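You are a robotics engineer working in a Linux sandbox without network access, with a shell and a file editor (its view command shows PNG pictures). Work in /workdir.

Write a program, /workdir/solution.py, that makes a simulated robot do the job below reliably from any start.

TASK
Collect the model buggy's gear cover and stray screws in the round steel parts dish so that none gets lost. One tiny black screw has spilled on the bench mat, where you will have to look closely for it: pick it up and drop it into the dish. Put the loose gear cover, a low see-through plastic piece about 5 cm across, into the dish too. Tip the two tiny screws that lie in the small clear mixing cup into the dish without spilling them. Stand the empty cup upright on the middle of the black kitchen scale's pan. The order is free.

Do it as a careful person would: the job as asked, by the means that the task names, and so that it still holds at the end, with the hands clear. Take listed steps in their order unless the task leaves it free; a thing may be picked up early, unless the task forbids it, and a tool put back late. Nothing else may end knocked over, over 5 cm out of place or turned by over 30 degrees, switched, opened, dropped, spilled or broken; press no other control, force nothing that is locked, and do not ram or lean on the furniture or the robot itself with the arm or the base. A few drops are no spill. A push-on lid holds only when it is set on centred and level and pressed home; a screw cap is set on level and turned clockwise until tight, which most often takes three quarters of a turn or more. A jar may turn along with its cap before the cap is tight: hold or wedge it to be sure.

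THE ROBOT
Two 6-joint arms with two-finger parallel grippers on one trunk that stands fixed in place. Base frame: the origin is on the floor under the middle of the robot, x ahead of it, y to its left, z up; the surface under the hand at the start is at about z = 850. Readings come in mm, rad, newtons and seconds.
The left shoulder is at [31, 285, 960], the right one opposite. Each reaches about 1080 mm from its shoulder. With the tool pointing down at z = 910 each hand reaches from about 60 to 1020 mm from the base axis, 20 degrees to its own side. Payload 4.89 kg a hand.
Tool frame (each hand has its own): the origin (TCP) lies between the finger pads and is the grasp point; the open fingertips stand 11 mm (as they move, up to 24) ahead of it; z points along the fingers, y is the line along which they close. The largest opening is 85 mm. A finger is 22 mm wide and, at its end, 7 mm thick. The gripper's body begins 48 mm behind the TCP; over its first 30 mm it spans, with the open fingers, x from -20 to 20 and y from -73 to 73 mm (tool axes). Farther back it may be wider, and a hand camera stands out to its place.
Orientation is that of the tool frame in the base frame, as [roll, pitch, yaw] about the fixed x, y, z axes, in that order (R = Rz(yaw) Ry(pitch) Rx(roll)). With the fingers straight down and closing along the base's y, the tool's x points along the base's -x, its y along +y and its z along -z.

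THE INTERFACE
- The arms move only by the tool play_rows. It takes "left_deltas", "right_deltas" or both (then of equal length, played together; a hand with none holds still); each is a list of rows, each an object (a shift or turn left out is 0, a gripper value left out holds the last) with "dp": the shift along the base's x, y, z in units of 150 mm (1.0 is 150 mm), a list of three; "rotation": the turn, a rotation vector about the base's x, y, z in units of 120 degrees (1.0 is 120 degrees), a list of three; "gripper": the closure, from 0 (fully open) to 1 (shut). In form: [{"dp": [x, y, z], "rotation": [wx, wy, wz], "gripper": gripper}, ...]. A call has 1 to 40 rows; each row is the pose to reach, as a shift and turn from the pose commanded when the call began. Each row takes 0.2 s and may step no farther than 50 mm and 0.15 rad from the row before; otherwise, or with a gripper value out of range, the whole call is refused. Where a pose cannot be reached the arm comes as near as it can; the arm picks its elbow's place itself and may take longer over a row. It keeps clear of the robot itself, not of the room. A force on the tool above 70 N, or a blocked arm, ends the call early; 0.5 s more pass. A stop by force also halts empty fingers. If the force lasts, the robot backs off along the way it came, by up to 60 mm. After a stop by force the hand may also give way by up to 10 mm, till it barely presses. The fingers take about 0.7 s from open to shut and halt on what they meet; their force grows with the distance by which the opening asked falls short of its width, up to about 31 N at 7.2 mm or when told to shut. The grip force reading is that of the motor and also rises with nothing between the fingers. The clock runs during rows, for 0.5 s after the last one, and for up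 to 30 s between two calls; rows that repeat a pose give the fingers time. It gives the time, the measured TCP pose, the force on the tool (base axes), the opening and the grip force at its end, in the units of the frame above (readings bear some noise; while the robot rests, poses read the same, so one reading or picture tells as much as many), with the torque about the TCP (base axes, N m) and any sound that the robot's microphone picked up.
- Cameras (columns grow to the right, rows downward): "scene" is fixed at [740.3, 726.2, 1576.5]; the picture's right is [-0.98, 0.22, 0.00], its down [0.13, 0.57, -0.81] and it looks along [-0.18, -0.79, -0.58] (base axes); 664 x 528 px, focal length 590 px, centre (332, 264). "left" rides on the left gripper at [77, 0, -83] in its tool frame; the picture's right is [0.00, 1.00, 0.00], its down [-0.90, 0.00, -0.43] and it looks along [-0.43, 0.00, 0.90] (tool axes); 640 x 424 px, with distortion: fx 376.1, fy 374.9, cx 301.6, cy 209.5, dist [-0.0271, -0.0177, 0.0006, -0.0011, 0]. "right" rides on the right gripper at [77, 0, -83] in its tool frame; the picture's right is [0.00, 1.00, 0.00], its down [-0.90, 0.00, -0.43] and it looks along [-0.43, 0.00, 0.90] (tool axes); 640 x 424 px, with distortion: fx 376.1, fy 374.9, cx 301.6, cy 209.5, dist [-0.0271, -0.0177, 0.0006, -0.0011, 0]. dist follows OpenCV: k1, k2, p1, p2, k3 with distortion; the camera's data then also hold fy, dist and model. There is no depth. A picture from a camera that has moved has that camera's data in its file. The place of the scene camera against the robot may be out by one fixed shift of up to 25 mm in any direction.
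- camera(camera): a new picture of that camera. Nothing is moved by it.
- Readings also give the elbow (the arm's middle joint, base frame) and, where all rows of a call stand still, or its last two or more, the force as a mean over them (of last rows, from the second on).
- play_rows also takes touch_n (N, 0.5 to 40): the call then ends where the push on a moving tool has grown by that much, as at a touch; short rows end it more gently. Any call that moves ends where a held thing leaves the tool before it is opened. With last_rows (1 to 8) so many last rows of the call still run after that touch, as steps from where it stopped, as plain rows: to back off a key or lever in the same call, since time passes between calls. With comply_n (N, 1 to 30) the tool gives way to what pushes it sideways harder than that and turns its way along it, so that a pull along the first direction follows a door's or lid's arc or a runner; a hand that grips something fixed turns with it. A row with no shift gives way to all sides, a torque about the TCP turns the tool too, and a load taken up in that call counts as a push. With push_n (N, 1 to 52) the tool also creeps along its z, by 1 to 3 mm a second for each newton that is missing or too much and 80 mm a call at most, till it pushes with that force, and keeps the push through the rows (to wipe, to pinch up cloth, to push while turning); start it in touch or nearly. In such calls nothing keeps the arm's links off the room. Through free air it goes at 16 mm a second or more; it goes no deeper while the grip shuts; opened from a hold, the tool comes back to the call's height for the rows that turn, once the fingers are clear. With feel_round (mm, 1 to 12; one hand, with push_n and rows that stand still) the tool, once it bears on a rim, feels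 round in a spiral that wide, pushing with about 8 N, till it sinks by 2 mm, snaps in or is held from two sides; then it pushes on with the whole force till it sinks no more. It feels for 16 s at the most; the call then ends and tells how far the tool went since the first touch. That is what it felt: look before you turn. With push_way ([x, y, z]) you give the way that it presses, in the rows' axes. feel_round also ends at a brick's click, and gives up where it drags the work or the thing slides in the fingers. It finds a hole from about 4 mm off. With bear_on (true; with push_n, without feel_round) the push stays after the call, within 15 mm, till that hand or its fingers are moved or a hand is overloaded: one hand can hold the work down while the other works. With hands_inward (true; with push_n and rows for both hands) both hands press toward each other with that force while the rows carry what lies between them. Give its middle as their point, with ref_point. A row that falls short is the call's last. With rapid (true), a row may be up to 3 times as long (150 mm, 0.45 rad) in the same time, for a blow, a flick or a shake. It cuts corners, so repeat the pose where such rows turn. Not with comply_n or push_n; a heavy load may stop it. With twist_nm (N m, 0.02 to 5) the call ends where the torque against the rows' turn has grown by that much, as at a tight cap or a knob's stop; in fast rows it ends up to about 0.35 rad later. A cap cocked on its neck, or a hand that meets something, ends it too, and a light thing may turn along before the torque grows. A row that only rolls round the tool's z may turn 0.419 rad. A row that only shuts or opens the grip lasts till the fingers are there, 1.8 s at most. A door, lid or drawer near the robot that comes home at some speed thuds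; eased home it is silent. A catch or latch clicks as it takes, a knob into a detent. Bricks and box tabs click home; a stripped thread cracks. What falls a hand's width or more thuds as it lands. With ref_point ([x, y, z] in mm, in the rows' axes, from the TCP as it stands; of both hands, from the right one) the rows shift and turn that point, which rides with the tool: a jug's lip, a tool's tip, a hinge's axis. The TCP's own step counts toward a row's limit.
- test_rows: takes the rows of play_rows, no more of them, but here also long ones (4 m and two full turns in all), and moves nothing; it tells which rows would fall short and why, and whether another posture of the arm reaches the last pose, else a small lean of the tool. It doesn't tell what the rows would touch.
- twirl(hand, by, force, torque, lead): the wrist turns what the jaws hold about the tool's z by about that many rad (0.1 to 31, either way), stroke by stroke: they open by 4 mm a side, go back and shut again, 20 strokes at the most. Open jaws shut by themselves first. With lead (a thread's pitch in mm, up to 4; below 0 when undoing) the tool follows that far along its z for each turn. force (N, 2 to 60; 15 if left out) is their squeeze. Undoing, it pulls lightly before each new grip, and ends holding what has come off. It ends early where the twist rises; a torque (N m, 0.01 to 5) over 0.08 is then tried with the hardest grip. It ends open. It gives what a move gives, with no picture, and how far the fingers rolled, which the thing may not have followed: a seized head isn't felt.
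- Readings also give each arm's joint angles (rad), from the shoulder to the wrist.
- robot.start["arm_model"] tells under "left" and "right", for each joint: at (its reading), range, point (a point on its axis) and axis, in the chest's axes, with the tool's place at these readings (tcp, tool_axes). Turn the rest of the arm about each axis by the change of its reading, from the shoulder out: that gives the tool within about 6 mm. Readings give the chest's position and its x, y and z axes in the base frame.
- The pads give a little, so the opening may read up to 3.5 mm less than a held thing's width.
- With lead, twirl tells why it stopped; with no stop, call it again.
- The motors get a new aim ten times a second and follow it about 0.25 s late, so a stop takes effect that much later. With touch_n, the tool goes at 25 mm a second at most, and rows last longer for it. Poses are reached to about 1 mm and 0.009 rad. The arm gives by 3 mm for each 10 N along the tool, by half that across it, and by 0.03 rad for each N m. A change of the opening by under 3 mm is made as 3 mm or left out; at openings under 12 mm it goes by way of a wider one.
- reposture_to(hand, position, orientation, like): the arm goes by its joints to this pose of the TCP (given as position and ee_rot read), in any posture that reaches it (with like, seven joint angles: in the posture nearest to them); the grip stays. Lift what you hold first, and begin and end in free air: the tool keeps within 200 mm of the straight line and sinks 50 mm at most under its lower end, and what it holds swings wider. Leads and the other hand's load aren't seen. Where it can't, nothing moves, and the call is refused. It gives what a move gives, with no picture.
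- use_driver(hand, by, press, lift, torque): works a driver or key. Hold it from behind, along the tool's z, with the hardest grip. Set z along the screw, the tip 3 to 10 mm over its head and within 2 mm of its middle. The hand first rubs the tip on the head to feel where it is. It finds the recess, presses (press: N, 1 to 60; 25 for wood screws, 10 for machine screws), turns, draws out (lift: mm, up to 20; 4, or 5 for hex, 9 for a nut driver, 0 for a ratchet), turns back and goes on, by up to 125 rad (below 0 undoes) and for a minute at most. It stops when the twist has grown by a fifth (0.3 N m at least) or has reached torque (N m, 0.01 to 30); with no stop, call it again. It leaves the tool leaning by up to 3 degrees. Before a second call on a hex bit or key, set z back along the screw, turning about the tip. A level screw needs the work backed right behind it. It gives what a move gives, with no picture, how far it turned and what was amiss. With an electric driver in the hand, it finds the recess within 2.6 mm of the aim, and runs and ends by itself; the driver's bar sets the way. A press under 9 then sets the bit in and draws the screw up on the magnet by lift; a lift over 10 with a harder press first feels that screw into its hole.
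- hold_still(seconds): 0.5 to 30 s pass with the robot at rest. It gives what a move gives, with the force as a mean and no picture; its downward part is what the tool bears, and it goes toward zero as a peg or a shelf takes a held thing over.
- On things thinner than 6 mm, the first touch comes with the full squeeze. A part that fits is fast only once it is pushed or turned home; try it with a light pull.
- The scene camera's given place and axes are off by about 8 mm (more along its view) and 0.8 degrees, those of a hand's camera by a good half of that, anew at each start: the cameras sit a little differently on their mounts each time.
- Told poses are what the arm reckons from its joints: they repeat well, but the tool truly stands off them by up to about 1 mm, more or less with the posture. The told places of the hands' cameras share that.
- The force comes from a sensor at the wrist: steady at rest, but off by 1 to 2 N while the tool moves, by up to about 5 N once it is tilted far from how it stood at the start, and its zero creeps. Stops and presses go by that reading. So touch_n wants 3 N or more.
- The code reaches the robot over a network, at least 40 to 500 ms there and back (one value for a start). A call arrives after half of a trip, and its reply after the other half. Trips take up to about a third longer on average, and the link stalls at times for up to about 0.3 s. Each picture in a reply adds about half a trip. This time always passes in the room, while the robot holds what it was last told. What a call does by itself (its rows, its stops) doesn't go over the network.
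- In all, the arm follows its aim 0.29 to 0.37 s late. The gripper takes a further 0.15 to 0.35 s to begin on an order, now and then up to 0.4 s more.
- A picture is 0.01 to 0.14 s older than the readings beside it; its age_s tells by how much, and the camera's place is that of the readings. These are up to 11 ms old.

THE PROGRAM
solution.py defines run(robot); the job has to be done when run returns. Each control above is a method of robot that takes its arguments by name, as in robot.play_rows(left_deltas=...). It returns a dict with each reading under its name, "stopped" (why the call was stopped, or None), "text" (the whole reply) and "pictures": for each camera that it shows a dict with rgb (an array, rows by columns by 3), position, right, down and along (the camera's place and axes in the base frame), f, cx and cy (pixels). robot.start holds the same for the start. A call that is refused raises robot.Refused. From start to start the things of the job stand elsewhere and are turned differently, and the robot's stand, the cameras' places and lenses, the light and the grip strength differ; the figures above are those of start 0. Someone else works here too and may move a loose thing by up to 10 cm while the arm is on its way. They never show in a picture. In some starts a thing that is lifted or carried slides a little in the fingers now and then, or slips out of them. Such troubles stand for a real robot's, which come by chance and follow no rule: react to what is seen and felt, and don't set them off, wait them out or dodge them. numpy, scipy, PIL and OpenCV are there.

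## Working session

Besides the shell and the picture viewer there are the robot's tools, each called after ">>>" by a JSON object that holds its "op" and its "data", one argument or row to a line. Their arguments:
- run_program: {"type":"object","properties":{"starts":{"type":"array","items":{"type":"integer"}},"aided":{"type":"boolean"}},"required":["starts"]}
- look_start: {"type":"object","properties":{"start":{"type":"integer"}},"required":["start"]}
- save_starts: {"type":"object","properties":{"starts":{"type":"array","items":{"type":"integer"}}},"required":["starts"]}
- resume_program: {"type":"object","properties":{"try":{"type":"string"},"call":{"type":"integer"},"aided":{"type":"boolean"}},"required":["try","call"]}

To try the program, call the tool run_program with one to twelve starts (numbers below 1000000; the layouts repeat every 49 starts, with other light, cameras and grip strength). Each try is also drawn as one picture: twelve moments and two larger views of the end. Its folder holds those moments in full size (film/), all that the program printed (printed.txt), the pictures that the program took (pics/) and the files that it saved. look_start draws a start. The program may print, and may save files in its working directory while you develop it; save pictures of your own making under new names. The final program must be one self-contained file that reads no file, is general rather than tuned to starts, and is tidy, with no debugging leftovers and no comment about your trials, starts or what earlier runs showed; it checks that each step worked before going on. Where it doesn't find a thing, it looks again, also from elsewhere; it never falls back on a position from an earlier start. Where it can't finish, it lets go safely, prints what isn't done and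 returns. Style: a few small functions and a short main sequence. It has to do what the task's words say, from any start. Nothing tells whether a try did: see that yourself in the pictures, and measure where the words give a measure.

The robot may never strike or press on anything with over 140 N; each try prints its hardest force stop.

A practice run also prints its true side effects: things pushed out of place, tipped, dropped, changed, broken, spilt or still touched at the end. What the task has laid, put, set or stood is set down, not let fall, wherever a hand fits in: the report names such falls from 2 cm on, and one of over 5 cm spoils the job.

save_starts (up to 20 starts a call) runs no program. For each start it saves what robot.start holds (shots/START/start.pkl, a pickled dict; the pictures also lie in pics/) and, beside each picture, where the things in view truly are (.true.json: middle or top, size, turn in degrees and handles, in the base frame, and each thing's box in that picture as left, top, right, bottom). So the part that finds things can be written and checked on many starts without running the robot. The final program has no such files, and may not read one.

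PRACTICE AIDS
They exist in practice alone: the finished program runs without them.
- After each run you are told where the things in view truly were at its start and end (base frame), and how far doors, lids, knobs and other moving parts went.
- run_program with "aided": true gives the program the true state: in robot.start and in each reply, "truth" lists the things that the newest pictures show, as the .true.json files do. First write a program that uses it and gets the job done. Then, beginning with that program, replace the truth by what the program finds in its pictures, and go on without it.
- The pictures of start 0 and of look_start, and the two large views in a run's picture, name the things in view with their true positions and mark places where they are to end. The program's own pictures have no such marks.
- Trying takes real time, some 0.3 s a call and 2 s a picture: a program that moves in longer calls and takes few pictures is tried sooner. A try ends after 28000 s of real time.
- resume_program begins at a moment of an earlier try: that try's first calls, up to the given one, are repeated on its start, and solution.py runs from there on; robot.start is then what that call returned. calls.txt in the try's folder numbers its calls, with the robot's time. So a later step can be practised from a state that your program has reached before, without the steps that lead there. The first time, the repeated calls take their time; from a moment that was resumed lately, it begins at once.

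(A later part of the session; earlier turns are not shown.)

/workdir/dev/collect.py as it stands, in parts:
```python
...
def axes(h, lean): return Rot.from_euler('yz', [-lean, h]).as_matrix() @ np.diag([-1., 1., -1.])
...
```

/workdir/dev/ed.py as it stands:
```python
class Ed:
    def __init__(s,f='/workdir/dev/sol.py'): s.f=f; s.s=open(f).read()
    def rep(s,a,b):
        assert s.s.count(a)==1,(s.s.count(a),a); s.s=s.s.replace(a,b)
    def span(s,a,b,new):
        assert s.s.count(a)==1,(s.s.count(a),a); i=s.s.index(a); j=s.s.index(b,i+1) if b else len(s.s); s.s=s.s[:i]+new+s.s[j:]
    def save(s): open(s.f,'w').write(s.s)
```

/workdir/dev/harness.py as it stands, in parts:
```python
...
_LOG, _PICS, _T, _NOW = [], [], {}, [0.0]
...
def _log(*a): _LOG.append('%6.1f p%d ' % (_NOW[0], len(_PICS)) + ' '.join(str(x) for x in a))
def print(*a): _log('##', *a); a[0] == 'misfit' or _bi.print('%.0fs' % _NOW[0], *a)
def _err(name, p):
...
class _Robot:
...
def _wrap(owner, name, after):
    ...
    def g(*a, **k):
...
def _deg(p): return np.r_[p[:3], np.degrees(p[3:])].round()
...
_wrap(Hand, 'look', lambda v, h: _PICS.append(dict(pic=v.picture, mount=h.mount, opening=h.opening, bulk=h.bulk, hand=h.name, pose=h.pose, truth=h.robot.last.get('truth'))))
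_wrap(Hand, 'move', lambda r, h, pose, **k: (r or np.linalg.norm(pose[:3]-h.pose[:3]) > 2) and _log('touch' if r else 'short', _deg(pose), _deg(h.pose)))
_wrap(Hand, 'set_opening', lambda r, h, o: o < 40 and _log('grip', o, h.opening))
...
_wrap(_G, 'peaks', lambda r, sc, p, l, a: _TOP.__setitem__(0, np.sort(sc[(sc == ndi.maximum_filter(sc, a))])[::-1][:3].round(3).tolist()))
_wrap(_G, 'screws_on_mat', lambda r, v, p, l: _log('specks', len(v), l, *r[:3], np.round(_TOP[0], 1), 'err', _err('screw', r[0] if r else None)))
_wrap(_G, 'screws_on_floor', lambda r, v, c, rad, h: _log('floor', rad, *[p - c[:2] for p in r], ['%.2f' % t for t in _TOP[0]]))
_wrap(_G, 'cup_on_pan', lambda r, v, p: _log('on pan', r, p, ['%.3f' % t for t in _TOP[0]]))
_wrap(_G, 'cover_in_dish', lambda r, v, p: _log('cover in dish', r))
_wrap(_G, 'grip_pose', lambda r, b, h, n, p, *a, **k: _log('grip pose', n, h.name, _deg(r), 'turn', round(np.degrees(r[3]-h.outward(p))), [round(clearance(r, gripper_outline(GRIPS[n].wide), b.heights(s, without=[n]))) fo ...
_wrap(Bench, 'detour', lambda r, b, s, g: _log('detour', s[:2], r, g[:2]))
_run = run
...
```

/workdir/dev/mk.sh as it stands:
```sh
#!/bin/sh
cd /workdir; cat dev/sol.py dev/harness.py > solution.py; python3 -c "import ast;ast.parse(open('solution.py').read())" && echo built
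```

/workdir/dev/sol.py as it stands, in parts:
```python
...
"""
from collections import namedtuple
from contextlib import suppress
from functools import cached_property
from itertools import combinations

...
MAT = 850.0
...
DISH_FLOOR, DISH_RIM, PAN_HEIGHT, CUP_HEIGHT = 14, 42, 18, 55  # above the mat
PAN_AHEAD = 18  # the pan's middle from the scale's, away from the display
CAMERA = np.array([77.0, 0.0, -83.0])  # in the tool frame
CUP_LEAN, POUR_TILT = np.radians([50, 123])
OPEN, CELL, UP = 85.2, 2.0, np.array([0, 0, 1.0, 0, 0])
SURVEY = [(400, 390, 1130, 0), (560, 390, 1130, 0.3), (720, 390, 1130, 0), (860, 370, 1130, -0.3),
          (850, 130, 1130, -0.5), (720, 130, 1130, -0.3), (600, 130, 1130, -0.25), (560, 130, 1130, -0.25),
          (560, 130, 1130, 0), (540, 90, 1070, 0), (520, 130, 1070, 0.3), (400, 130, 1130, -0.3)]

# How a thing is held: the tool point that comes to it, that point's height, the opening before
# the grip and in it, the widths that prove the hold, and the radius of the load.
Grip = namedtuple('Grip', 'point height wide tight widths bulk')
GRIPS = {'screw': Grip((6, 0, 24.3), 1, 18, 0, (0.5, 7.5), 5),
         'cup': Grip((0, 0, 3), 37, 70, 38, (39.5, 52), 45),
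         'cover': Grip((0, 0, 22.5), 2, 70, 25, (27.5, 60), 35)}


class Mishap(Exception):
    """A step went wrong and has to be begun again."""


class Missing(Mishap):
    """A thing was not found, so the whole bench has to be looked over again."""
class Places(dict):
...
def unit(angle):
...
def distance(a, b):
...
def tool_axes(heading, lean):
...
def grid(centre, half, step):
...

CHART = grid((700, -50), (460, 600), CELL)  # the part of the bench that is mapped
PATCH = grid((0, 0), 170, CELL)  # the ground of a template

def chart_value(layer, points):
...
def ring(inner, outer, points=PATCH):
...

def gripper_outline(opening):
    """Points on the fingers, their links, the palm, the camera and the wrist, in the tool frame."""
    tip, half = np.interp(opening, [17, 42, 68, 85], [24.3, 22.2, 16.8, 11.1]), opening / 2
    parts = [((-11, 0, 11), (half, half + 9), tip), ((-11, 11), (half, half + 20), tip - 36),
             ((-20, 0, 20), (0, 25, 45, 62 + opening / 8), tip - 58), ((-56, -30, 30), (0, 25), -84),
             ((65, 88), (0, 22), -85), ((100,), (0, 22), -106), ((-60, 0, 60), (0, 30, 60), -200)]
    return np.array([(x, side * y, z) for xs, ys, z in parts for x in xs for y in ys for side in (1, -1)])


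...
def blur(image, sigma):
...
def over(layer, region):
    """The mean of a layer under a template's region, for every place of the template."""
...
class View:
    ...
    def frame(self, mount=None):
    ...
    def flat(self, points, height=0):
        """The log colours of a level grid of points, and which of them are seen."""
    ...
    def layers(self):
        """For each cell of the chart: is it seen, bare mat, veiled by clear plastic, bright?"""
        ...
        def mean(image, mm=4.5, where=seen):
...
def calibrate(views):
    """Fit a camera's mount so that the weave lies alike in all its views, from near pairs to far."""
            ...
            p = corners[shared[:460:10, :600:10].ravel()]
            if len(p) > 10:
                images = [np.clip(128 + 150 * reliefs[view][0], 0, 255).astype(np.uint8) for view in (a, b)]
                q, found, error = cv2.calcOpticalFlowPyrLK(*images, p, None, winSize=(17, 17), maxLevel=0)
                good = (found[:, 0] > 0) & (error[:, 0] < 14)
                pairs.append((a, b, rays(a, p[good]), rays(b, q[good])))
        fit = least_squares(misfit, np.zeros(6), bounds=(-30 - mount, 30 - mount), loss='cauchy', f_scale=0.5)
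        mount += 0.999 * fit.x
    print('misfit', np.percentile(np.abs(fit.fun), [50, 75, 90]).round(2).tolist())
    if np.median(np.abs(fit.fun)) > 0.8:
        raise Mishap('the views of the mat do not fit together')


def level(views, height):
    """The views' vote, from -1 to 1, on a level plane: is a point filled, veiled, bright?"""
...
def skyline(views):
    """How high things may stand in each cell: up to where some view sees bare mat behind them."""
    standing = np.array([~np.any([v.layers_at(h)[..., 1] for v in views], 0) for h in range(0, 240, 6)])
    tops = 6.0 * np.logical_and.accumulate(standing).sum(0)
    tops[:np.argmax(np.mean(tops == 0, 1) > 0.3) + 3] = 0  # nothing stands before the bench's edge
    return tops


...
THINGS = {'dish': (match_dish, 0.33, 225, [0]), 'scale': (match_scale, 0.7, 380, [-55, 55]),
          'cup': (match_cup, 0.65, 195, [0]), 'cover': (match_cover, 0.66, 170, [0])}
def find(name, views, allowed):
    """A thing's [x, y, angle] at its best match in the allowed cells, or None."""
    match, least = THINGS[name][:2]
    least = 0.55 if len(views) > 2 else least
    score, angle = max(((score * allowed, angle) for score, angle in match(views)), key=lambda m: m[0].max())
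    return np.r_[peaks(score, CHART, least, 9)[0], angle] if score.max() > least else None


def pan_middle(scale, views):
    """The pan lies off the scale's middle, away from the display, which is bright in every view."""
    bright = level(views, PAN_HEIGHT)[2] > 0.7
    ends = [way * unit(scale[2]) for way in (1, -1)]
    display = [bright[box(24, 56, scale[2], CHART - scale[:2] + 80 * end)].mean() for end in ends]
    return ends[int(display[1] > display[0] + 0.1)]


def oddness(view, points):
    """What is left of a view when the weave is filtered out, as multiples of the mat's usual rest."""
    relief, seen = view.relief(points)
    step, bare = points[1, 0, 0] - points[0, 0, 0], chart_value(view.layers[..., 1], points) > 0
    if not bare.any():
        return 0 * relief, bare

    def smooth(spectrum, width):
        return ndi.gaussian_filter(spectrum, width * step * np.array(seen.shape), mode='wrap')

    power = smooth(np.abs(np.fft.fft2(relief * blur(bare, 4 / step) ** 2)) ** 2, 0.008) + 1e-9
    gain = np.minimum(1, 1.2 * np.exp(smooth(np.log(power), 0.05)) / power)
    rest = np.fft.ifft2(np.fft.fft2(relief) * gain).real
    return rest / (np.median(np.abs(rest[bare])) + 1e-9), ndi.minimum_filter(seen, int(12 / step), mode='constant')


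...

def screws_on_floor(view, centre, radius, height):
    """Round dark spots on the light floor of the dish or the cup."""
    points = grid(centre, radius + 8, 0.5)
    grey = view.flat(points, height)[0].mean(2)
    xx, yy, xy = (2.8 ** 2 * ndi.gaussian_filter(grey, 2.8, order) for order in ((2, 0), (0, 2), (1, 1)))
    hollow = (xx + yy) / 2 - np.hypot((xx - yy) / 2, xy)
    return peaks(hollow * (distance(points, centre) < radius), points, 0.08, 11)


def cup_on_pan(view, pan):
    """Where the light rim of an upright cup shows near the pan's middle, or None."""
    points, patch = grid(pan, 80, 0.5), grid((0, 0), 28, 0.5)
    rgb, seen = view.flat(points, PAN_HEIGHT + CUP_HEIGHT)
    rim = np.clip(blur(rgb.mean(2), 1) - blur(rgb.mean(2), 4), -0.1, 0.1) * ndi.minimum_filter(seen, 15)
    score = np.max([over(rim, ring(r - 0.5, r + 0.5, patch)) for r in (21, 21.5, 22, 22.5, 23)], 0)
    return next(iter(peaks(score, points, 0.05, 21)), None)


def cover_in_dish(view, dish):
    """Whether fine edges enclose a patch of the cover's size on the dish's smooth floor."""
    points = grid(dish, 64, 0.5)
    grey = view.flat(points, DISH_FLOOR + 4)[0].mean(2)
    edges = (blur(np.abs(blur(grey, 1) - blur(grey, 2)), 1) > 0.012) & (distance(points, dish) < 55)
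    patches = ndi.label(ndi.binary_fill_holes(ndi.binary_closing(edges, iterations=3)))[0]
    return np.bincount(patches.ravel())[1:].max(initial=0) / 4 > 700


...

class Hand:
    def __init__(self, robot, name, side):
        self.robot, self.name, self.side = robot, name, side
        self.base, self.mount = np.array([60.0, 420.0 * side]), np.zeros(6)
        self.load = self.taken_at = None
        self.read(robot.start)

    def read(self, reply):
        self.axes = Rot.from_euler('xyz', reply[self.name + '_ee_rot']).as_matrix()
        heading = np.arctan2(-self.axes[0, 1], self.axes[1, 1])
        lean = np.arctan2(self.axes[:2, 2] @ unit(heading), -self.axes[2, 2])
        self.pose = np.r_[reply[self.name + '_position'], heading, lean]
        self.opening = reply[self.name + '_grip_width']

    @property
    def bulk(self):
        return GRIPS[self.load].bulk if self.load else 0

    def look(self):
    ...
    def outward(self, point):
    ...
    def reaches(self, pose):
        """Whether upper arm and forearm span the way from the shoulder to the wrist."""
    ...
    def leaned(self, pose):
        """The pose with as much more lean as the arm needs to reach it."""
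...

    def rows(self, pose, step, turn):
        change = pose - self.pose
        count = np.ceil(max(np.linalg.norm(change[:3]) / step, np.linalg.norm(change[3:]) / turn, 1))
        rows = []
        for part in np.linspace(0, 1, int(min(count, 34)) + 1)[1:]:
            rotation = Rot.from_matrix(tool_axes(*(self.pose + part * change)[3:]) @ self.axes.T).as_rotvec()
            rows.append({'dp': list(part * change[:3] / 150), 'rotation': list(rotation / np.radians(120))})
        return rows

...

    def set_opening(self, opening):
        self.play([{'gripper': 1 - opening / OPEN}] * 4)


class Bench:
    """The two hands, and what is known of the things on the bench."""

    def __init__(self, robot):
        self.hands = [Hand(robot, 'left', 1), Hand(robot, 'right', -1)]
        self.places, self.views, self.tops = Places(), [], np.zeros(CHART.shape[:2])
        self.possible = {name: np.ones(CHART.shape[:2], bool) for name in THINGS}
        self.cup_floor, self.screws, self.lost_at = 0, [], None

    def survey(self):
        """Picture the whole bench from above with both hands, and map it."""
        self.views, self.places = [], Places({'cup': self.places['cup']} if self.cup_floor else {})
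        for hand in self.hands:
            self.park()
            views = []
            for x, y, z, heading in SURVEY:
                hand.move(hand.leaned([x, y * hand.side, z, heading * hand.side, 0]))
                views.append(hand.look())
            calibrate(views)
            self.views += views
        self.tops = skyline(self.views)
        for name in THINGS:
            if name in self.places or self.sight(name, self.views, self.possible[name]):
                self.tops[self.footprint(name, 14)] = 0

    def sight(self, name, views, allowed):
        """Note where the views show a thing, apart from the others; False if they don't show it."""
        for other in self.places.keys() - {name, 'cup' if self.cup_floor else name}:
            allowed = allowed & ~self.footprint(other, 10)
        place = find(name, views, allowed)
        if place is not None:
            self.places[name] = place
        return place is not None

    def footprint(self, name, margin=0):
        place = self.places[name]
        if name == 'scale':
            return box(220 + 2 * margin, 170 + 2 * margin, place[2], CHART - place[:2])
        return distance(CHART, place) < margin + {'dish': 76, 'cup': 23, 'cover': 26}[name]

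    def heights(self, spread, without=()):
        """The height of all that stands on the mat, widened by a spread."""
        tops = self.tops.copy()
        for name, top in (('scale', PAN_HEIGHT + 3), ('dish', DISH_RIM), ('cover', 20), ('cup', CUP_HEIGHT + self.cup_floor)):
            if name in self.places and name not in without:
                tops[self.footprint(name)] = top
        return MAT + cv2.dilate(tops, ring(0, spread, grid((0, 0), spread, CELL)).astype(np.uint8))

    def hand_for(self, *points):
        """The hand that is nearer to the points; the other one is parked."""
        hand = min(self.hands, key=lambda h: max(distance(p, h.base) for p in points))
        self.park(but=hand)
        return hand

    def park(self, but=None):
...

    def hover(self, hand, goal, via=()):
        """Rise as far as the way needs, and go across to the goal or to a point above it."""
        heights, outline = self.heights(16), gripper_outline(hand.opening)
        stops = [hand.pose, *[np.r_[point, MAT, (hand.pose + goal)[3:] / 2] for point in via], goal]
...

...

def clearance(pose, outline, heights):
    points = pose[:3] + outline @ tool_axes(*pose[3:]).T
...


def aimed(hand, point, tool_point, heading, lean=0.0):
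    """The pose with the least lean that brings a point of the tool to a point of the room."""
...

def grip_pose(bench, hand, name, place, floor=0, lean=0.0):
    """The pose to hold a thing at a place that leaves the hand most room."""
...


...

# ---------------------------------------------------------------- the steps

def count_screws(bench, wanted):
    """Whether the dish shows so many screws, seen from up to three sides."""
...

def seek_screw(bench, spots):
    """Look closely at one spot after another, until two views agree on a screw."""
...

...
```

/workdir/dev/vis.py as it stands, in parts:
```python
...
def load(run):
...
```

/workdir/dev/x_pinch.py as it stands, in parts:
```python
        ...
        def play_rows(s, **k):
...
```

View /workdir/dev/m.png

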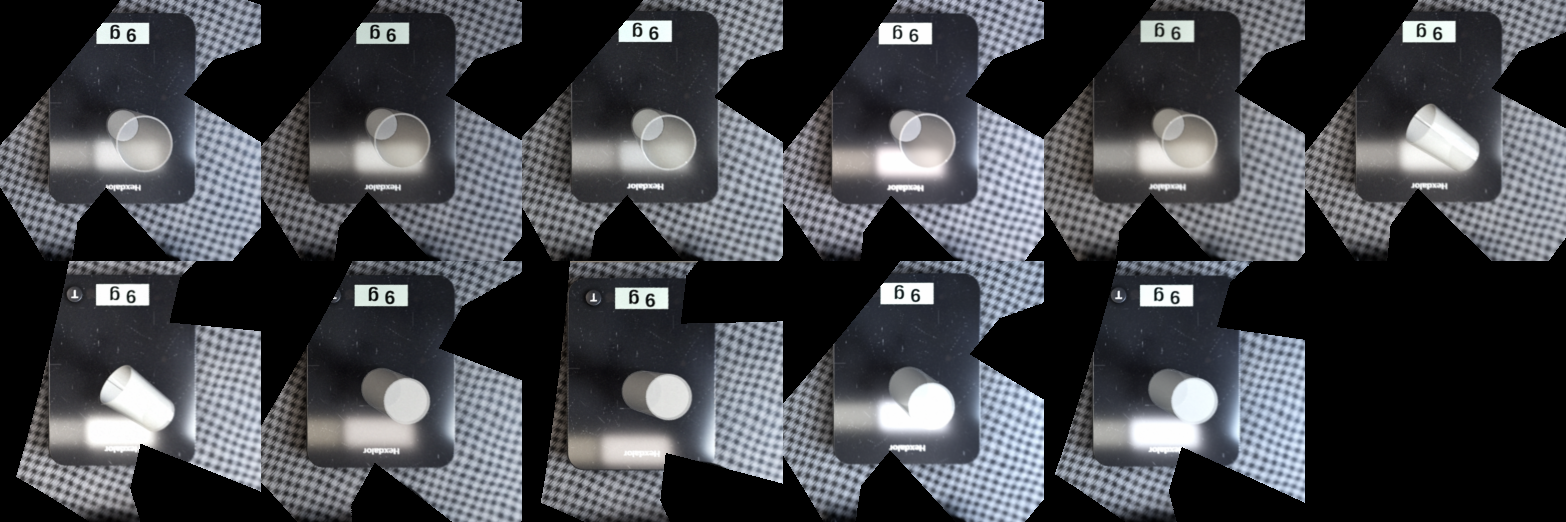

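```bash
cd /workdir/dev; cp sol.py sol_v1.py; python3 - <<'E'
from ed import Ed
e=Ed()
e.rep("from collections import namedtuple","from collections import Counter, namedtuple")
e.rep("CUP_LEAN, POUR_TILT = np.radians([50, 123])\n","CUP_LEAN, POUR_TILT, LYING = np.radians([50, 123, 84])  # the hand's lean at an upright cup; tilts of the cup\nFAINT, CLEAR = 1.25, 2.9  # scores of a speck that may be a screw\n")
e.span("# How a thing is held","class Mishap","""# How a thing is held: the tool point that comes to it, that point's height, the opening before
# the grip and in it, the widths that prove a sound hold, and the radius of the load.
Grip = namedtuple('Grip', 'name point height wide tight widths bulk')
SCREW = Grip('screw', (9.6, 0, 24.3), 1, 18, 0, (1.8, 5.4), 5)
CUP = Grip('cup', (0, 0, 3), 37, 70, 37, (38.5, 52), 45)
FALLEN_CUP = Grip('cup', (0, 0, 11), 21, 70, 35, (36.5, 52), 45)
COVER = Grip('cover', (0, 0, 22.5), 2, 70, 25, (27.5, 60), 35)


""")
e.rep("""CHART = grid((700, -50), (460, 600), CELL)  # the part of the bench that is mapped
""","""CHART, FINE_CHART = (grid((700, -50), (460, 600), step) for step in (CELL, 1))  # the mapped part of the bench
""")
e.rep("def gripper_outline(opening):","""def subdivide(poses, step, turn):
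    \"\"\"The way from the first pose through the others, in steps of limited shift and turn.\"\"\"
    way = []
    for a, b in zip(poses, poses[1:]):
        count = max(np.linalg.norm((b - a)[:3]) / step, np.linalg.norm((b - a)[3:]) / turn, 1)
        way += list(np.linspace(a, b, int(np.ceil(count)) + 1)[1:])
    return way


def gripper_outline(opening):""")
e.rep("    print('misfit', np.percentile(np.abs(fit.fun), [50, 75, 90]).round(2).tolist())\n","")
e.rep("+ 3] = 0  # nothing stands before the bench's edge","+ 3] = 1  # before the bench's edge: nothing stands, but no mat lies")
e.rep("least = 0.55 if len(views) > 2 else least","least = 0.5 if len(views) > 2 else least")
e.span("def oddness(view, points):","def screws_on_floor",'''def without_weave(relief, bare, step):
    """Flatten the peaks that the bare mat's pattern makes in a relief's spectrum."""
    def smooth(spectrum, width):
        return ndi.gaussian_filter(spectrum, width * step * np.array(bare.shape), mode='wrap')

    power = smooth(np.abs(np.fft.fft2(relief * blur(bare, 4 / step) ** 2)) ** 2, 0.008) + 1e-9
    gain = np.minimum(1, 1.2 * np.exp(smooth(np.log(power), 0.05)) / power)
    return np.fft.ifft2(np.fft.fft2(relief) * gain).real


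def oddness(view, points, earlier=None):
    """What is left of a view without the weave, or without an earlier view, as multiples of the usual rest."""
    relief, seen = view.relief(points)
    step, bare = points[1, 0, 0] - points[0, 0, 0], chart_value(view.layers[..., 1], points) > 0
    if not bare.any():
        return 0 * relief, bare
    rest = without_weave(relief, bare, step) if earlier is None else relief - earlier.relief(points)[0]
    return rest / (np.median(np.abs(rest[bare])) + 1e-9), ndi.minimum_filter(seen, int(12 / step), mode='constant')


def screws_on_mat(views, points, least, earlier=()):
    """Small, mostly dark specks that stand out from bare mat all round them, best first."""
    step, speck, stir, count = points[1, 0, 0] - points[0, 0, 0], 0, 0, 0
    for view, before in zip_longest(views, earlier):
        rest, seen = oddness(view, points, before)
        speck += seen * np.log(blur(rest ** 2 * np.where(rest < 0, 1, 0.3), 1.3 / step) + 1)
        stir += seen * np.log(blur(rest ** 2, 1.3 / step) + 1)
        count += seen
    enough, count = count > len(views) // 10, np.maximum(count, 1)
    around = cv2.dilate(np.where(enough, stir / count, 4), ring(6.5, 10, grid((0, 0), 10, step)).astype(np.uint8))
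    score = np.exp((speck / count - np.maximum(around, 2.5)) / 2)
    bare = chart_value(over(level(views, 0)[0], ring(10, 20)), points) < -0.3
    return peaks(score * bare * enough, points, least, int(12 / step))


''')
e.rep("from itertools import combinations","from itertools import combinations, zip_longest")
e.rep("points, 0.08, 11)","points, 0.11, 11)")
e.span("def cup_on_pan(view, pan):","def cover_in_dish",'''def cup_outline(eye, angle, tilt):
    """The bands just inside and outside the outline of a cup at the origin, as an eye sees it 24 mm up."""
    cone = [[*(r * unit(t)), z] for r, z in ((17, -27.5), (22.5, 27.5)) for t in np.arange(0, 6.3, 0.2)]
    body = Rot.from_euler('yz', [tilt, angle]).apply(cone)
    shade = eye[:2] + (body[:, :2] - eye[:2]) * (eye[2] - 24) / (eye[2] - body[:, 2:] + body[:, 2].min())
    hull = cv2.convexHull(np.round(8 * (shade[:, ::-1] + 56)).astype(np.int32))
    inside = cv2.fillConvexPoly(np.zeros((113, 113), np.uint8), hull, 1, shift=3) > 0
    return inside & ~ndi.binary_erosion(inside, iterations=3), ~inside & ndi.binary_dilation(inside, iterations=3)


def cup_lie(views, near, floor):
    """The score, the [x, y, angle of the mouth] and the tilt at which a light cup best fits the views."""
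    points, fits = grid(near, 110, 1), []
    flats = [view.flat(points, floor + 24) for view in views]
    greys = [np.where(seen, rgb.mean(2), np.median(rgb[seen])) for rgb, seen in flats]
    for angle, tilt in [(0, 0), (0, np.pi)] + [(angle, LYING) for angle in np.radians(range(0, 360, 10))]:
        bands = [cup_outline(view.frame()[0] - [*near[:2], MAT + floor], angle, tilt) for view in views]
        score = np.mean([over(grey, inner) - over(grey, outer) for grey, (inner, outer) in zip(greys, bands)], 0)
        score *= distance(points, near) < 55
        fits.append((score.max(), np.r_[points.reshape(-1, 2)[score.argmax()], angle], tilt))
    return max(fits, key=lambda fit: fit[0])


''')
e.span("class Hand:","    def read(self",'''class Hand:
    def __init__(self, robot, name, side, places):
        self.robot, self.name, self.side, self.places = robot, name, side, places
        self.base, self.mount = np.array([60.0, 420.0 * side]), np.zeros(6)
        self.load = self.taken_at = None
        self.read(robot.start)

''')
e.rep("return GRIPS[self.load].bulk if self.load else 0","return self.load.bulk if self.load else 0")
e.span("    def rows(self, pose, step, turn):","    def set_opening",'''    def row(self, pose):
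        rotation = Rot.from_matrix(tool_axes(*pose[3:]) @ self.axes.T).as_rotvec()
        return {'dp': list((pose - self.pose)[:3] / 150), 'rotation': list(rotation / np.radians(120))}

    def play(self, rows, **limits):
        """Play rows and tell whether they ended at a touch; any other stop is a mishap."""
        try:
            reply = self.robot.play_rows(**{self.name + '_deltas': rows}, **limits)
        except self.robot.Refused as refusal:
            raise Mishap(f'a move was refused: {refusal}') from None
        self.read(reply)
        stop = reply['stopped'] or ''
        if self.load and ('left the tool' in stop or self.opening < self.load.widths[0] - 1):
            raise Mishap(f'the {self.unload()} slipped out of the fingers')
        if stop and 'as was asked' not in stop:
            raise Mishap(stop)
        return bool(stop)

    def move(self, *way, step=40, turn=0.12, **limits):
        """Go along straight lines through poses; True if a touch ended the move."""
        for slack in (0.2, 3, 3, 3, 4):
            if all(np.linalg.norm((pose - self.pose) * [1, 1, 1, 50, 50]) < slack for pose in way):
                return False
            poses = subdivide([self.pose, *way], step, turn)
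            rows = [self.row(pose) for pose in poses[:38]]
            if self.play(rows + rows[-1:], **limits):
                return True
            way = poses[38:] or poses[-1:]
        raise Mishap('the arm cannot reach its place')

    def unload(self):
        """Take the load to lie under the fingers from now on, and give its name."""
        grip, self.load = self.load, None
        self.places[grip.name] = np.r_[(self.pose[:3] + self.axes @ grip.point)[:2], 0]
        return grip.name

''')
e.span("class Bench:","    def footprint",'''class Bench:
    """The two hands, and what is known of the things on the bench."""

    def __init__(self, robot):
        self.places, self.grabs = Places(), Counter()
        self.hands = [Hand(robot, 'left', 1, self.places), Hand(robot, 'right', -1, self.places)]
        self.surveys, self.tops = [], np.zeros(CHART.shape[:2])
        self.possible = {name: np.ones(CHART.shape[:2], bool) for name in THINGS}
        self.screws, self.poured = [], False

    def survey(self):
        """Picture the whole bench from above with both hands, and map it."""
        views = []
        for hand in self.hands:
            self.park()
            for x, y, z, heading in SURVEY:
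                hand.move(hand.leaned([x, y * hand.side, z, heading * hand.side, 0]))
                views.append(hand.look())
            calibrate(views[-len(SURVEY):])
        self.surveys.append(views)
        self.tops = skyline(views)
        kept = {'cup': self.places['cup']} if self.floor('cup') else {}
        self.places.clear()
        self.places.update(kept)
        for name in THINGS:
            if name in kept or self.sight(name, views):
                self.tops[self.footprint(name, 14)] = 0

    def sight(self, name, views, near=(0, 0), radius=np.inf):
        """Note where the views show a thing, apart from the others; False if they don't show it."""
        allowed = self.possible[name] & (distance(CHART, near) < radius)
        if name in ('cup', 'cover'):
            for other in self.places.keys() - {name, 'screw'}:
                allowed &= ~self.footprint(other, 10)
        place = find(name, views, allowed)
        if place is not None:
            self.places[name] = place
        return place is not None

    def near(self, name, other, margin=0):
        """Whether a thing is thought to lie on another one, or within a margin of it."""
        return {name, other} <= self.places.keys() and chart_value(self.footprint(other, margin), self.places[name][None])[0]

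    def floor(self, name):
        return PAN_HEIGHT if self.near(name, 'scale') else 0

''')
e.rep("""('dish', DISH_RIM), ('cover', 20), ('cup', CUP_HEIGHT + self.cup_floor)):""","""('cover', 20), ('dish', DISH_RIM), ('cup', CUP_HEIGHT + self.floor('cup'))):""")
e.span("    def hover(self, hand, goal, via=()):","def clearance",'''    def hover(self, hand, goal):
        """Go across to the goal or to a point above it, clear of all things; a load stays low."""
        heights, outline = self.heights(16), gripper_outline(hand.opening)
        via = [self.detour(hand.pose, goal)] if hand.load and distance(hand.pose, goal) > 150 else []
        way = np.array([hand.pose, *subdivide([hand.pose, *via, goal], 10, 0.04)])
        safe = np.array([pose[2] - clearance(pose, outline, heights) + 20 + hand.bulk / 3 for pose in way])
        if hand.load:
            way[:, 2] = np.maximum(ndi.maximum_filter(safe, 9), min(hand.pose[2], goal[2]))
        else:
            way[:, 2] = np.maximum(safe.max(), way[:, 2])
        if way[0, 2] > hand.pose[2] + 5:
            hand.move(hand.leaned(way[0]))
        hand.move(*map(hand.leaned, way[::-3][::-1]))

    def detour(self, start, goal):
        """A pose to carry a thing by, so that it stays over bare mat as far as it can."""
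        cluttered, middle = (self.heights(24) > MAT).astype(float), (start + goal) / 2
        points, parts = grid(middle[:2], 150, 25).reshape(-1, 2), np.linspace(0, 1, 40)[:, None, None]
        cost = sum(distance(points, end) * (1 + 5 * chart_value(cluttered, end[:2] + parts * (points - end[:2])).mean(0))
                   for end in (start, goal))
        return np.r_[points[np.argmin(cost)], middle[2:]]

    def look_at(self, hand, point, reach, turn=0.0):
        """Picture a point of the mat from about `reach` mm above, or from higher where things stand."""
        heights, heading = self.heights(16), hand.outward(point) + turn
        slant = 0.16 if hand.bulk > 20 else 0.25
        eye = CAMERA + np.array([-np.sin(slant), 0, np.cos(slant)]) * np.arange(reach, 500, 20)[:, None]
        poses = [aimed(hand, np.r_[point[:2], MAT], tool_point, heading) for tool_point in eye]
        clear = [p for p in poses if hand.reaches(p) and clearance(p, gripper_outline(hand.opening), heights) > 12 + hand.bulk / 2]
        if not clear:
            raise Mishap('there is no room to look from')
        self.hover(hand, clear[0])
        hand.move(clear[0])
        return hand.look()

    def locate(self, hand, name, turn=0.0):
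        """Look at a thing from close by until it is seen where it was thought to be."""
        reach, aims = THINGS[name][2:]
        for side in turn + np.array([0, 0.3, -0.3, 0.15, -0.15]):
            thought = self.places[name]
            views = [self.look_at(hand, thought[:2] + aim * unit(hand.outward(thought) + side), reach, side) for aim in aims]
            if not self.sight(name, views, thought, 130):
                self.search(hand, name, thought)
            elif distance(self.places[name], thought) < 9:
                return views[-1]
        self.possible[name] &= distance(CHART, thought) > 20
        raise Missing(f'the {name} is not seen clearly')

    def search(self, hand, name, near):
        """Look for a thing from higher up and from three sides of a point."""
        aims = [near[:2] + 70 * unit(hand.outward(near) + side) for side in (-1.6, np.pi, 1.6)]
        if not self.sight(name, [self.look_at(hand, aim, 340) for aim in aims], near, 220):
            raise Missing(f'the {name} is not where it was looked for')


''')
e.span("def grip_pose(","# ---------------------------------------------------------------- the steps",'''def grip_pose(bench, hand, grip, place, floor=0, lean=0.0):
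    """The pose to hold a thing at a place that leaves the hand most room, and is best turned to it."""
    maps, poses = [bench.heights(spread, without=[grip.name]) for spread in (4, 10, 18, 28)], []
    for turn in np.radians(range(-90, 91, 10)):
        pose = aimed(hand, np.r_[place[:2], MAT + floor + grip.height], grip.point, hand.outward(place) + turn, lean)
        if grip is COVER:
            pose[2] += 11 * np.sin(pose[4])
        if grip is SCREW:  # leaning pads come down to the mat only near their corner; level ones do all along
            pose[:3] += tool_axes(*pose[3:])[:, 0] * np.clip(0.3 / max(np.sin(pose[4]), 1e-3) - 1.2, 0, grip.point[0])
        room = [clearance(pose, gripper_outline(grip.wide), heights) - 8 * (grip is CUP) for heights in maps]
        askew = 0 if grip.name == 'cup' else abs(np.sin(pose[3] - place[2]))
        if hand.reaches(pose):
            poses.append((-np.minimum(room, 0).sum() + 60 * pose[4] + 4 * abs(turn) + 10 * askew, pose))
    if not poses:
        raise Mishap(f'the {grip.name} is out of reach')
    return min(poses, key=lambda entry: entry[0])[1]


def pick_up(bench, hand, grip, pose):
    bench.grabs[grip.name] += 1
    bench.hover(hand, pose)
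    hand.set_opening(grip.wide)
    if hand.move(pose + (8 if grip is SCREW else 0) * UP, step=5, touch_n=4):
        raise Mishap(f'the fingers met something on their way to the {grip.name}')
    if grip is SCREW:
        hand.move(pose - 6 * UP, step=1.5, touch_n=3)
        hand.move(hand.pose - 0.8 * UP)
    hand.set_opening(grip.tight)
    if not grip.widths[0] < hand.opening < grip.widths[1]:
        raise Mishap(f'the fingers have no sound hold of the {grip.name}')
    hand.load, hand.taken_at = grip, hand.pose
    bench.places.pop(grip.name, None)
    if grip is not SCREW:  # from now on, look-alikes that have stood on the bench all along are ruled out
        bench.possible[grip.name] &= bench.tops < 12
    hand.move(hand.pose + 6 * UP, step=1.5)


def set_down(bench, hand, pose):
    """Lower what the hand holds until it rests, let go and rise."""
    bench.hover(hand, pose)
    if hand.move(pose + 18 * UP, step=5, touch_n=4):
        raise Mishap(f'the {hand.load.name} met something on its way down')
    hand.move(pose - 16 * UP, step=1.5, touch_n=3)
    let_go(hand)


def let_go(hand):
    if hand.load:
        hand.unload()
    hand.set_opening(min(hand.opening + 16, OPEN))
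    hand.move(hand.leaned(hand.pose + 55 * UP), step=15)
    hand.set_opening(OPEN)


def recover(bench):
    """After a mishap: put back what is still held, and clear the hands."""
    for hand in bench.hands:
        if hand.load:
            with suppress(Mishap):
                set_down(bench, hand, hand.taken_at)
        if hand.opening < OPEN - 3:
            with suppress(Mishap):
                let_go(hand)


''')
e.span("def seek_screw(",None,'''def screw_spots(bench):
    """Where to look closely: where a screw was left, else where the mat has changed or shows a speck."""
    if 'screw' in bench.places:
        yield bench.places['screw'][:2], FAINT
        return
    if len(bench.surveys) > 1:
        yield from ((spot, FAINT) for spot in screws_on_mat(bench.surveys[-1], FINE_CHART, 1.3, bench.surveys[0])[:4])
    yield from ((spot, CLEAR) for spot in screws_on_mat(bench.surveys[-1], FINE_CHART, 0.7)[:5 * len(bench.surveys)])


def seek_screw(bench, hand, spot, least):
    """Where two close views agree on a screw: a clear one, or right at the spot a fainter one."""
    def specks(near, reach, turn):
        points = grid(near, 128, 0.5)
        return screws_on_mat([bench.look_at(hand, near, reach, turn)], points, np.where(distance(points, spot) < 10, least, CLEAR))

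    with suppress(Mishap):
        for speck in specks(spot, 180, 0)[:2]:
            for screw in specks(speck, 145, 0.3):
                if distance(screw, speck) < 6:
                    return screw


def fetch_screw(bench):
    """Find a screw on the mat and drop it into the dish from just above its floor; False if none is found."""
    for spot, least in screw_spots(bench):
        hand = bench.hand_for(spot, bench.places['dish'])
        screw = seek_screw(bench, hand, spot, least)
        if screw is not None:
            break
    else:
        return False
    bench.places['screw'] = np.r_[screw, hand.outward(screw) + (0, 0.7, -0.7)[bench.grabs['screw'] % 3]]
    pick_up(bench, hand, SCREW, grip_pose(bench, hand, SCREW, bench.places['screw']))
    bench.locate(hand, 'dish')
    dish = bench.places['dish']
    point = np.r_[dish[:2] + 22 * unit(hand.outward(dish)), MAT + DISH_FLOOR + 6]
    pose = aimed(hand, point, SCREW.point, hand.outward(dish))
    bench.hover(hand, pose)
    hand.move(pose, step=5, touch_n=4)
    let_go(hand)
    return True


def collect_screw(bench):
    if bench.near('screw', 'dish', 60) and count_screws(bench, 1):
        return
    if not fetch_screw(bench):
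        raise Missing('the spilled screw was not found')
    if not count_screws(bench, 1):
        raise Mishap('the spilled screw is not seen in the dish')


def find_pan(bench, hand):
    bench.locate(hand, 'scale')
    return bench.places['scale'][:2] + PAN_AHEAD * pan_way(bench.places['scale'], bench.surveys[-1])


def view_cup(bench, hand):
    """Look at the cup from two sides, note its place, and give its tilt and the views."""
    near = bench.places.pop('cup')
    bench.places['cup'] = near
    views = [bench.look_at(hand, near, 220, turn) for turn in (-0.4, 0.4)]
    score, bench.places['cup'], tilt = cup_lie(views, near, bench.floor('cup'))
    if score < 0.2:
        del bench.places['cup']
        raise Missing('the cup is not where it was left')
    return tilt, views


def turn_cup(bench, hand, tilt):
    """Give a fallen cup a quarter turn: from its mouth onto its side, or from its side onto its foot."""
    place, floor = bench.places['cup'], bench.floor('cup')
    if tilt > LYING:
        pose, lean = grip_pose(bench, hand, FALLEN_CUP, place, floor + 7, CUP_LEAN), CUP_LEAN + LYING - np.pi
    else:
        heading = hand.outward(place) + np.arctan(np.tan(place[2] - hand.outward(place)))
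        lean, floor = CUP_LEAN * np.cos(heading - place[2]), floor + 7
        pose = aimed(hand, np.r_[place[:2], MAT + floor - 7 + FALLEN_CUP.height], FALLEN_CUP.point, heading, lean - np.sign(lean) * LYING)
    pick_up(bench, hand, FALLEN_CUP, pose)
    set_down(bench, hand, grip_pose(bench, hand, FALLEN_CUP, place, floor, lean))


def pour(bench, hand):
    """Bring the cup upright over the dish, tip it there with its lip low, and right it again."""
    dish, turn = bench.places['dish'], 1.2 * hand.side
    bench.hover(hand, np.r_[dish[:2], MAT, hand.outward(dish) + turn, CUP_LEAN])
    bench.locate(hand, 'dish', turn)
    dish = bench.places['dish']
    heading = hand.outward(dish) + hand.side * np.pi / 2
    pose = np.r_[dish[:2] - 15 * unit(heading), MAT + 76, heading, CUP_LEAN - POUR_TILT]
    above = np.r_[pose[:2], pose[2] + 40, heading, 0]
    bench.hover(hand, above)
    hand.move(above, np.r_[pose[:4], CUP_LEAN - np.pi / 2], step=20, turn=0.1)
    hand.move(pose, turn=0.05)
    hand.play([{}] * 6)
    bench.poured = True
    hand.move(above, np.r_[above[:4], CUP_LEAN])


def empty_cup(bench):
    hand = bench.hand_for(bench.places['dish'])
    pan = find_pan(bench, hand)
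    if not bench.floor('cup'):
        bench.locate(hand, 'cup')
    tilt = view_cup(bench, hand)[0] if bench.grabs['cup'] else 0
    if tilt:
        turn_cup(bench, hand, tilt)
        raise Mishap('the cup had fallen over')
    pick_up(bench, hand, CUP, grip_pose(bench, hand, CUP, bench.places['cup'], bench.floor('cup'), CUP_LEAN))
    if not bench.poured:
        pour(bench, hand)
    set_down(bench, hand, grip_pose(bench, hand, CUP, pan, PAN_HEIGHT, CUP_LEAN))
    pan = find_pan(bench, hand)
    tilt, views = view_cup(bench, hand)
    if tilt or distance(bench.places['cup'], pan) > 15:
        raise Mishap('the cup does not stand on the middle of the pan')
    if all(screws_on_floor(view, bench.places['cup'][:2], 16, PAN_HEIGHT + 3) for view in views):
        bench.poured = False
        raise Mishap('the cup is not empty')


def check_pour(bench):
    if count_screws(bench, 3):
        return
    bench.survey()
    if fetch_screw(bench):
        raise Mishap('a screw lay on the mat')
    print(f'Only {len(bench.screws)} screws can be told apart in the dish, but none is seen on the mat.')


def holds_cover(bench):
    hand = bench.hand_for(bench.places['dish'])
    view = bench.locate(hand, 'dish')
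    dish = bench.places['dish']
    return cover_in_dish(view, dish) or any(cover_in_dish(bench.look_at(hand, dish, 200, turn), dish) for turn in (0.9, -0.9))


def collect_cover(bench):
    if bench.grabs['cover'] and bench.near('cover', 'dish', 60) and holds_cover(bench):
        return
    hand = bench.hand_for(bench.places['cover'], bench.places['dish'])
    bench.locate(hand, 'cover')
    lean = grip_pose(bench, hand, COVER, bench.places['dish'], DISH_RIM)[4]
    pick_up(bench, hand, COVER, grip_pose(bench, hand, COVER, bench.places['cover'], lean=lean))
    bench.locate(hand, 'dish')
    dish, lean = bench.places['dish'], hand.taken_at[4]
    spots = [dish[:2] + 14 * unit(angle) for angle in np.radians(range(0, 360, 30))]
    spot = max(spots, key=lambda s: min([distance(s, screw) for screw in bench.screws], default=0))
    point = np.r_[spot, MAT + DISH_FLOOR + 2 + 11 * np.sin(lean)]
    set_down(bench, hand, aimed(hand, point, COVER.point, hand.outward(dish), lean))
    if not holds_cover(bench):
        raise Mishap('the cover is not seen in the dish')


def attempt(bench, step, tries=10):
    """Try a step until its own checks pass, with a new survey whenever something is missing."""
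    unmapped = not bench.surveys
    for _ in range(tries):
        try:
            if unmapped:
                bench.survey()
                unmapped = False
            return step(bench)
        except Mishap as mishap:
            print(f'{step.__name__}: {mishap}')
            unmapped |= isinstance(mishap, Missing)
            recover(bench)
    print(f'Not done: {step.__name__}.')


def run(robot):
    bench = Bench(robot)
    for step in (collect_screw, empty_cup, check_pour, collect_cover):
        attempt(bench, step)
    with suppress(Mishap):
        bench.park()
''')
e.rep("""    near = bench.places.pop('cup')
    bench.places['cup'] = near
""","""    near = bench.places['cup']
""")
e.rep('''def pan_middle(scale, views):
    """The pan lies off''','''def pan_way(scale, views):
    """The pan lies off''')
e.save()
h=Ed('harness.py')
h.rep("a[0] == 'misfit' or ","")
h.rep("lambda r, h, pose, **k: (r or np.linalg.norm(pose[:3]-h.pose[:3]) > 2) and _log('touch' if r else 'short', _deg(pose), _deg(h.pose))","lambda r, h, *w, **k: (r or np.linalg.norm(w[-1][:3]-h.pose[:3]) > 2) and _log('touch' if r else 'short', _deg(w[-1]), _deg(h.pose))")
h.rep("lambda r, v, p, l: _log('specks', len(v), l, ","lambda r, v, p, l, e=(): _log('specks', len(v), 'diff' if e else np.min(l), ")
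h.span("_wrap(_G, 'cup_on_pan'","_wrap(_G, 'cover_in_dish'","_wrap(_G, 'cup_lie', lambda r, v, p, f: _log('cup lie', 'floor', f, '%.2f' % r[0], r[1], round(np.degrees(r[2])), 'err', _err('cup', r[1]), 'true', {k: _T.get('mixing cup', {}).get(k) for k in ('tilt', 'yaw')}))\n")
h.rep("_log('grip pose', n, h.name,","_log('grip pose', n.name, h.name,")
h.rep("gripper_outline(GRIPS[n].wide), b.heights(s, without=[n])","gripper_outline(n.wide), b.heights(s, without=[n.name])")
h.rep("_log('detour', s[:2], r, g[:2])","_log('detour', s[:2], r[:2], g[:2])")
h.save()
E
./mk.sh; python3 -m pyflakes sol.py 2>/dev/null | head; cat > t20.py <<'E'
import sol as S, numpy as np, time, re
from ld import *
np.set_printoptions(precision=1,suppress=True)
V=views(S,'010_start53'); L=open('/workdir/runs/010_start53/log.txt').read().split('\n')
idx=[int(re.search(r' p(\d+) ',l).group(1)) for l in L if 'find dish 24' in l]; print(idx)
pk=S.peaks
def peaks(sc,p,l,a):
    r=pk(sc,p,l,a); print([(q.tolist(),round(float(sc[tuple(((q-p[0,0])/(p[1,0,0]-p[0,0,0])).round().astype(int))]),1)) for q in r[:8]]); return r
S.peaks=peaks
for n in idx[1:3]:
    t=time.time(); S.screws_on_mat(V[n-24:n],S.FINE_CHART,0.8,V[:24]); print(time.time()-t)
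E
python3 t20.py
```

```text
built
[24, 246, 273, 300]
[([920.0, 27.0], 2.4), ([873.0, -45.0], 2.3), ([536.0, -4.0], 2.1), ([842.0, -6.0], 2.1), ([546.0, 20.0], 2.1), ([550.0, -7.0], 1.5), ([542.0, 8.0], 1.4), ([564.0, 1.0], 1.3)]
18.9489107131958
[([920.0, 27.0], 2.3), ([873.0, -45.0], 2.3), ([536.0, -4.0], 2.1), ([546.0, 20.0], 2.0), ([842.0, -5.0], 1.8), ([550.0, -7.0], 1.4), ([930.0, -473.0], 1.4), ([564.0, 1.0], 1.4)]
16.916837692260742
```

```bash
cd /workdir/dev; python3 - <<'E'
from ed import Ed
e=Ed()
e.rep("""    bare = chart_value(over(level(views, 0)[0], ring(10, 20)), points) < -0.3
""","""    bare = np.all([chart_value(over(level(group, 0)[0], ring(10, 20)), points) < -0.3 for group in (views, earlier) if group], 0)
""")
e.rep("bench.surveys[0])[:4])","bench.surveys[0])[:5])")
e.span("def turn_cup(","def pour(",'''def turn_cup(bench, hand, tilt):
    """Give a fallen cup a quarter turn: from its mouth onto its side, or from its side onto its foot."""
    place, floor = bench.places['cup'], bench.floor('cup')
    if tilt > LYING:
        pick_up(bench, hand, FALLEN_CUP, grip_pose(bench, hand, FALLEN_CUP, place, floor + 7, CUP_LEAN))
        set_down(bench, hand, grip_pose(bench, hand, FALLEN_CUP, place, floor, CUP_LEAN + LYING - np.pi))
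    else:
        heading = hand.outward(place) + np.arctan(np.tan(place[2] - hand.outward(place)))
        way, point = np.cos(heading - place[2]), np.r_[place[:2], MAT + floor + FALLEN_CUP.height]
        pick_up(bench, hand, FALLEN_CUP, aimed(hand, point, FALLEN_CUP.point, heading, way * (CUP_LEAN - LYING)))
        set_down(bench, hand, grip_pose(bench, hand, FALLEN_CUP, place, floor + 7, way * CUP_LEAN))


''')
e.save()
E
./mk.sh
```

```text
built
```

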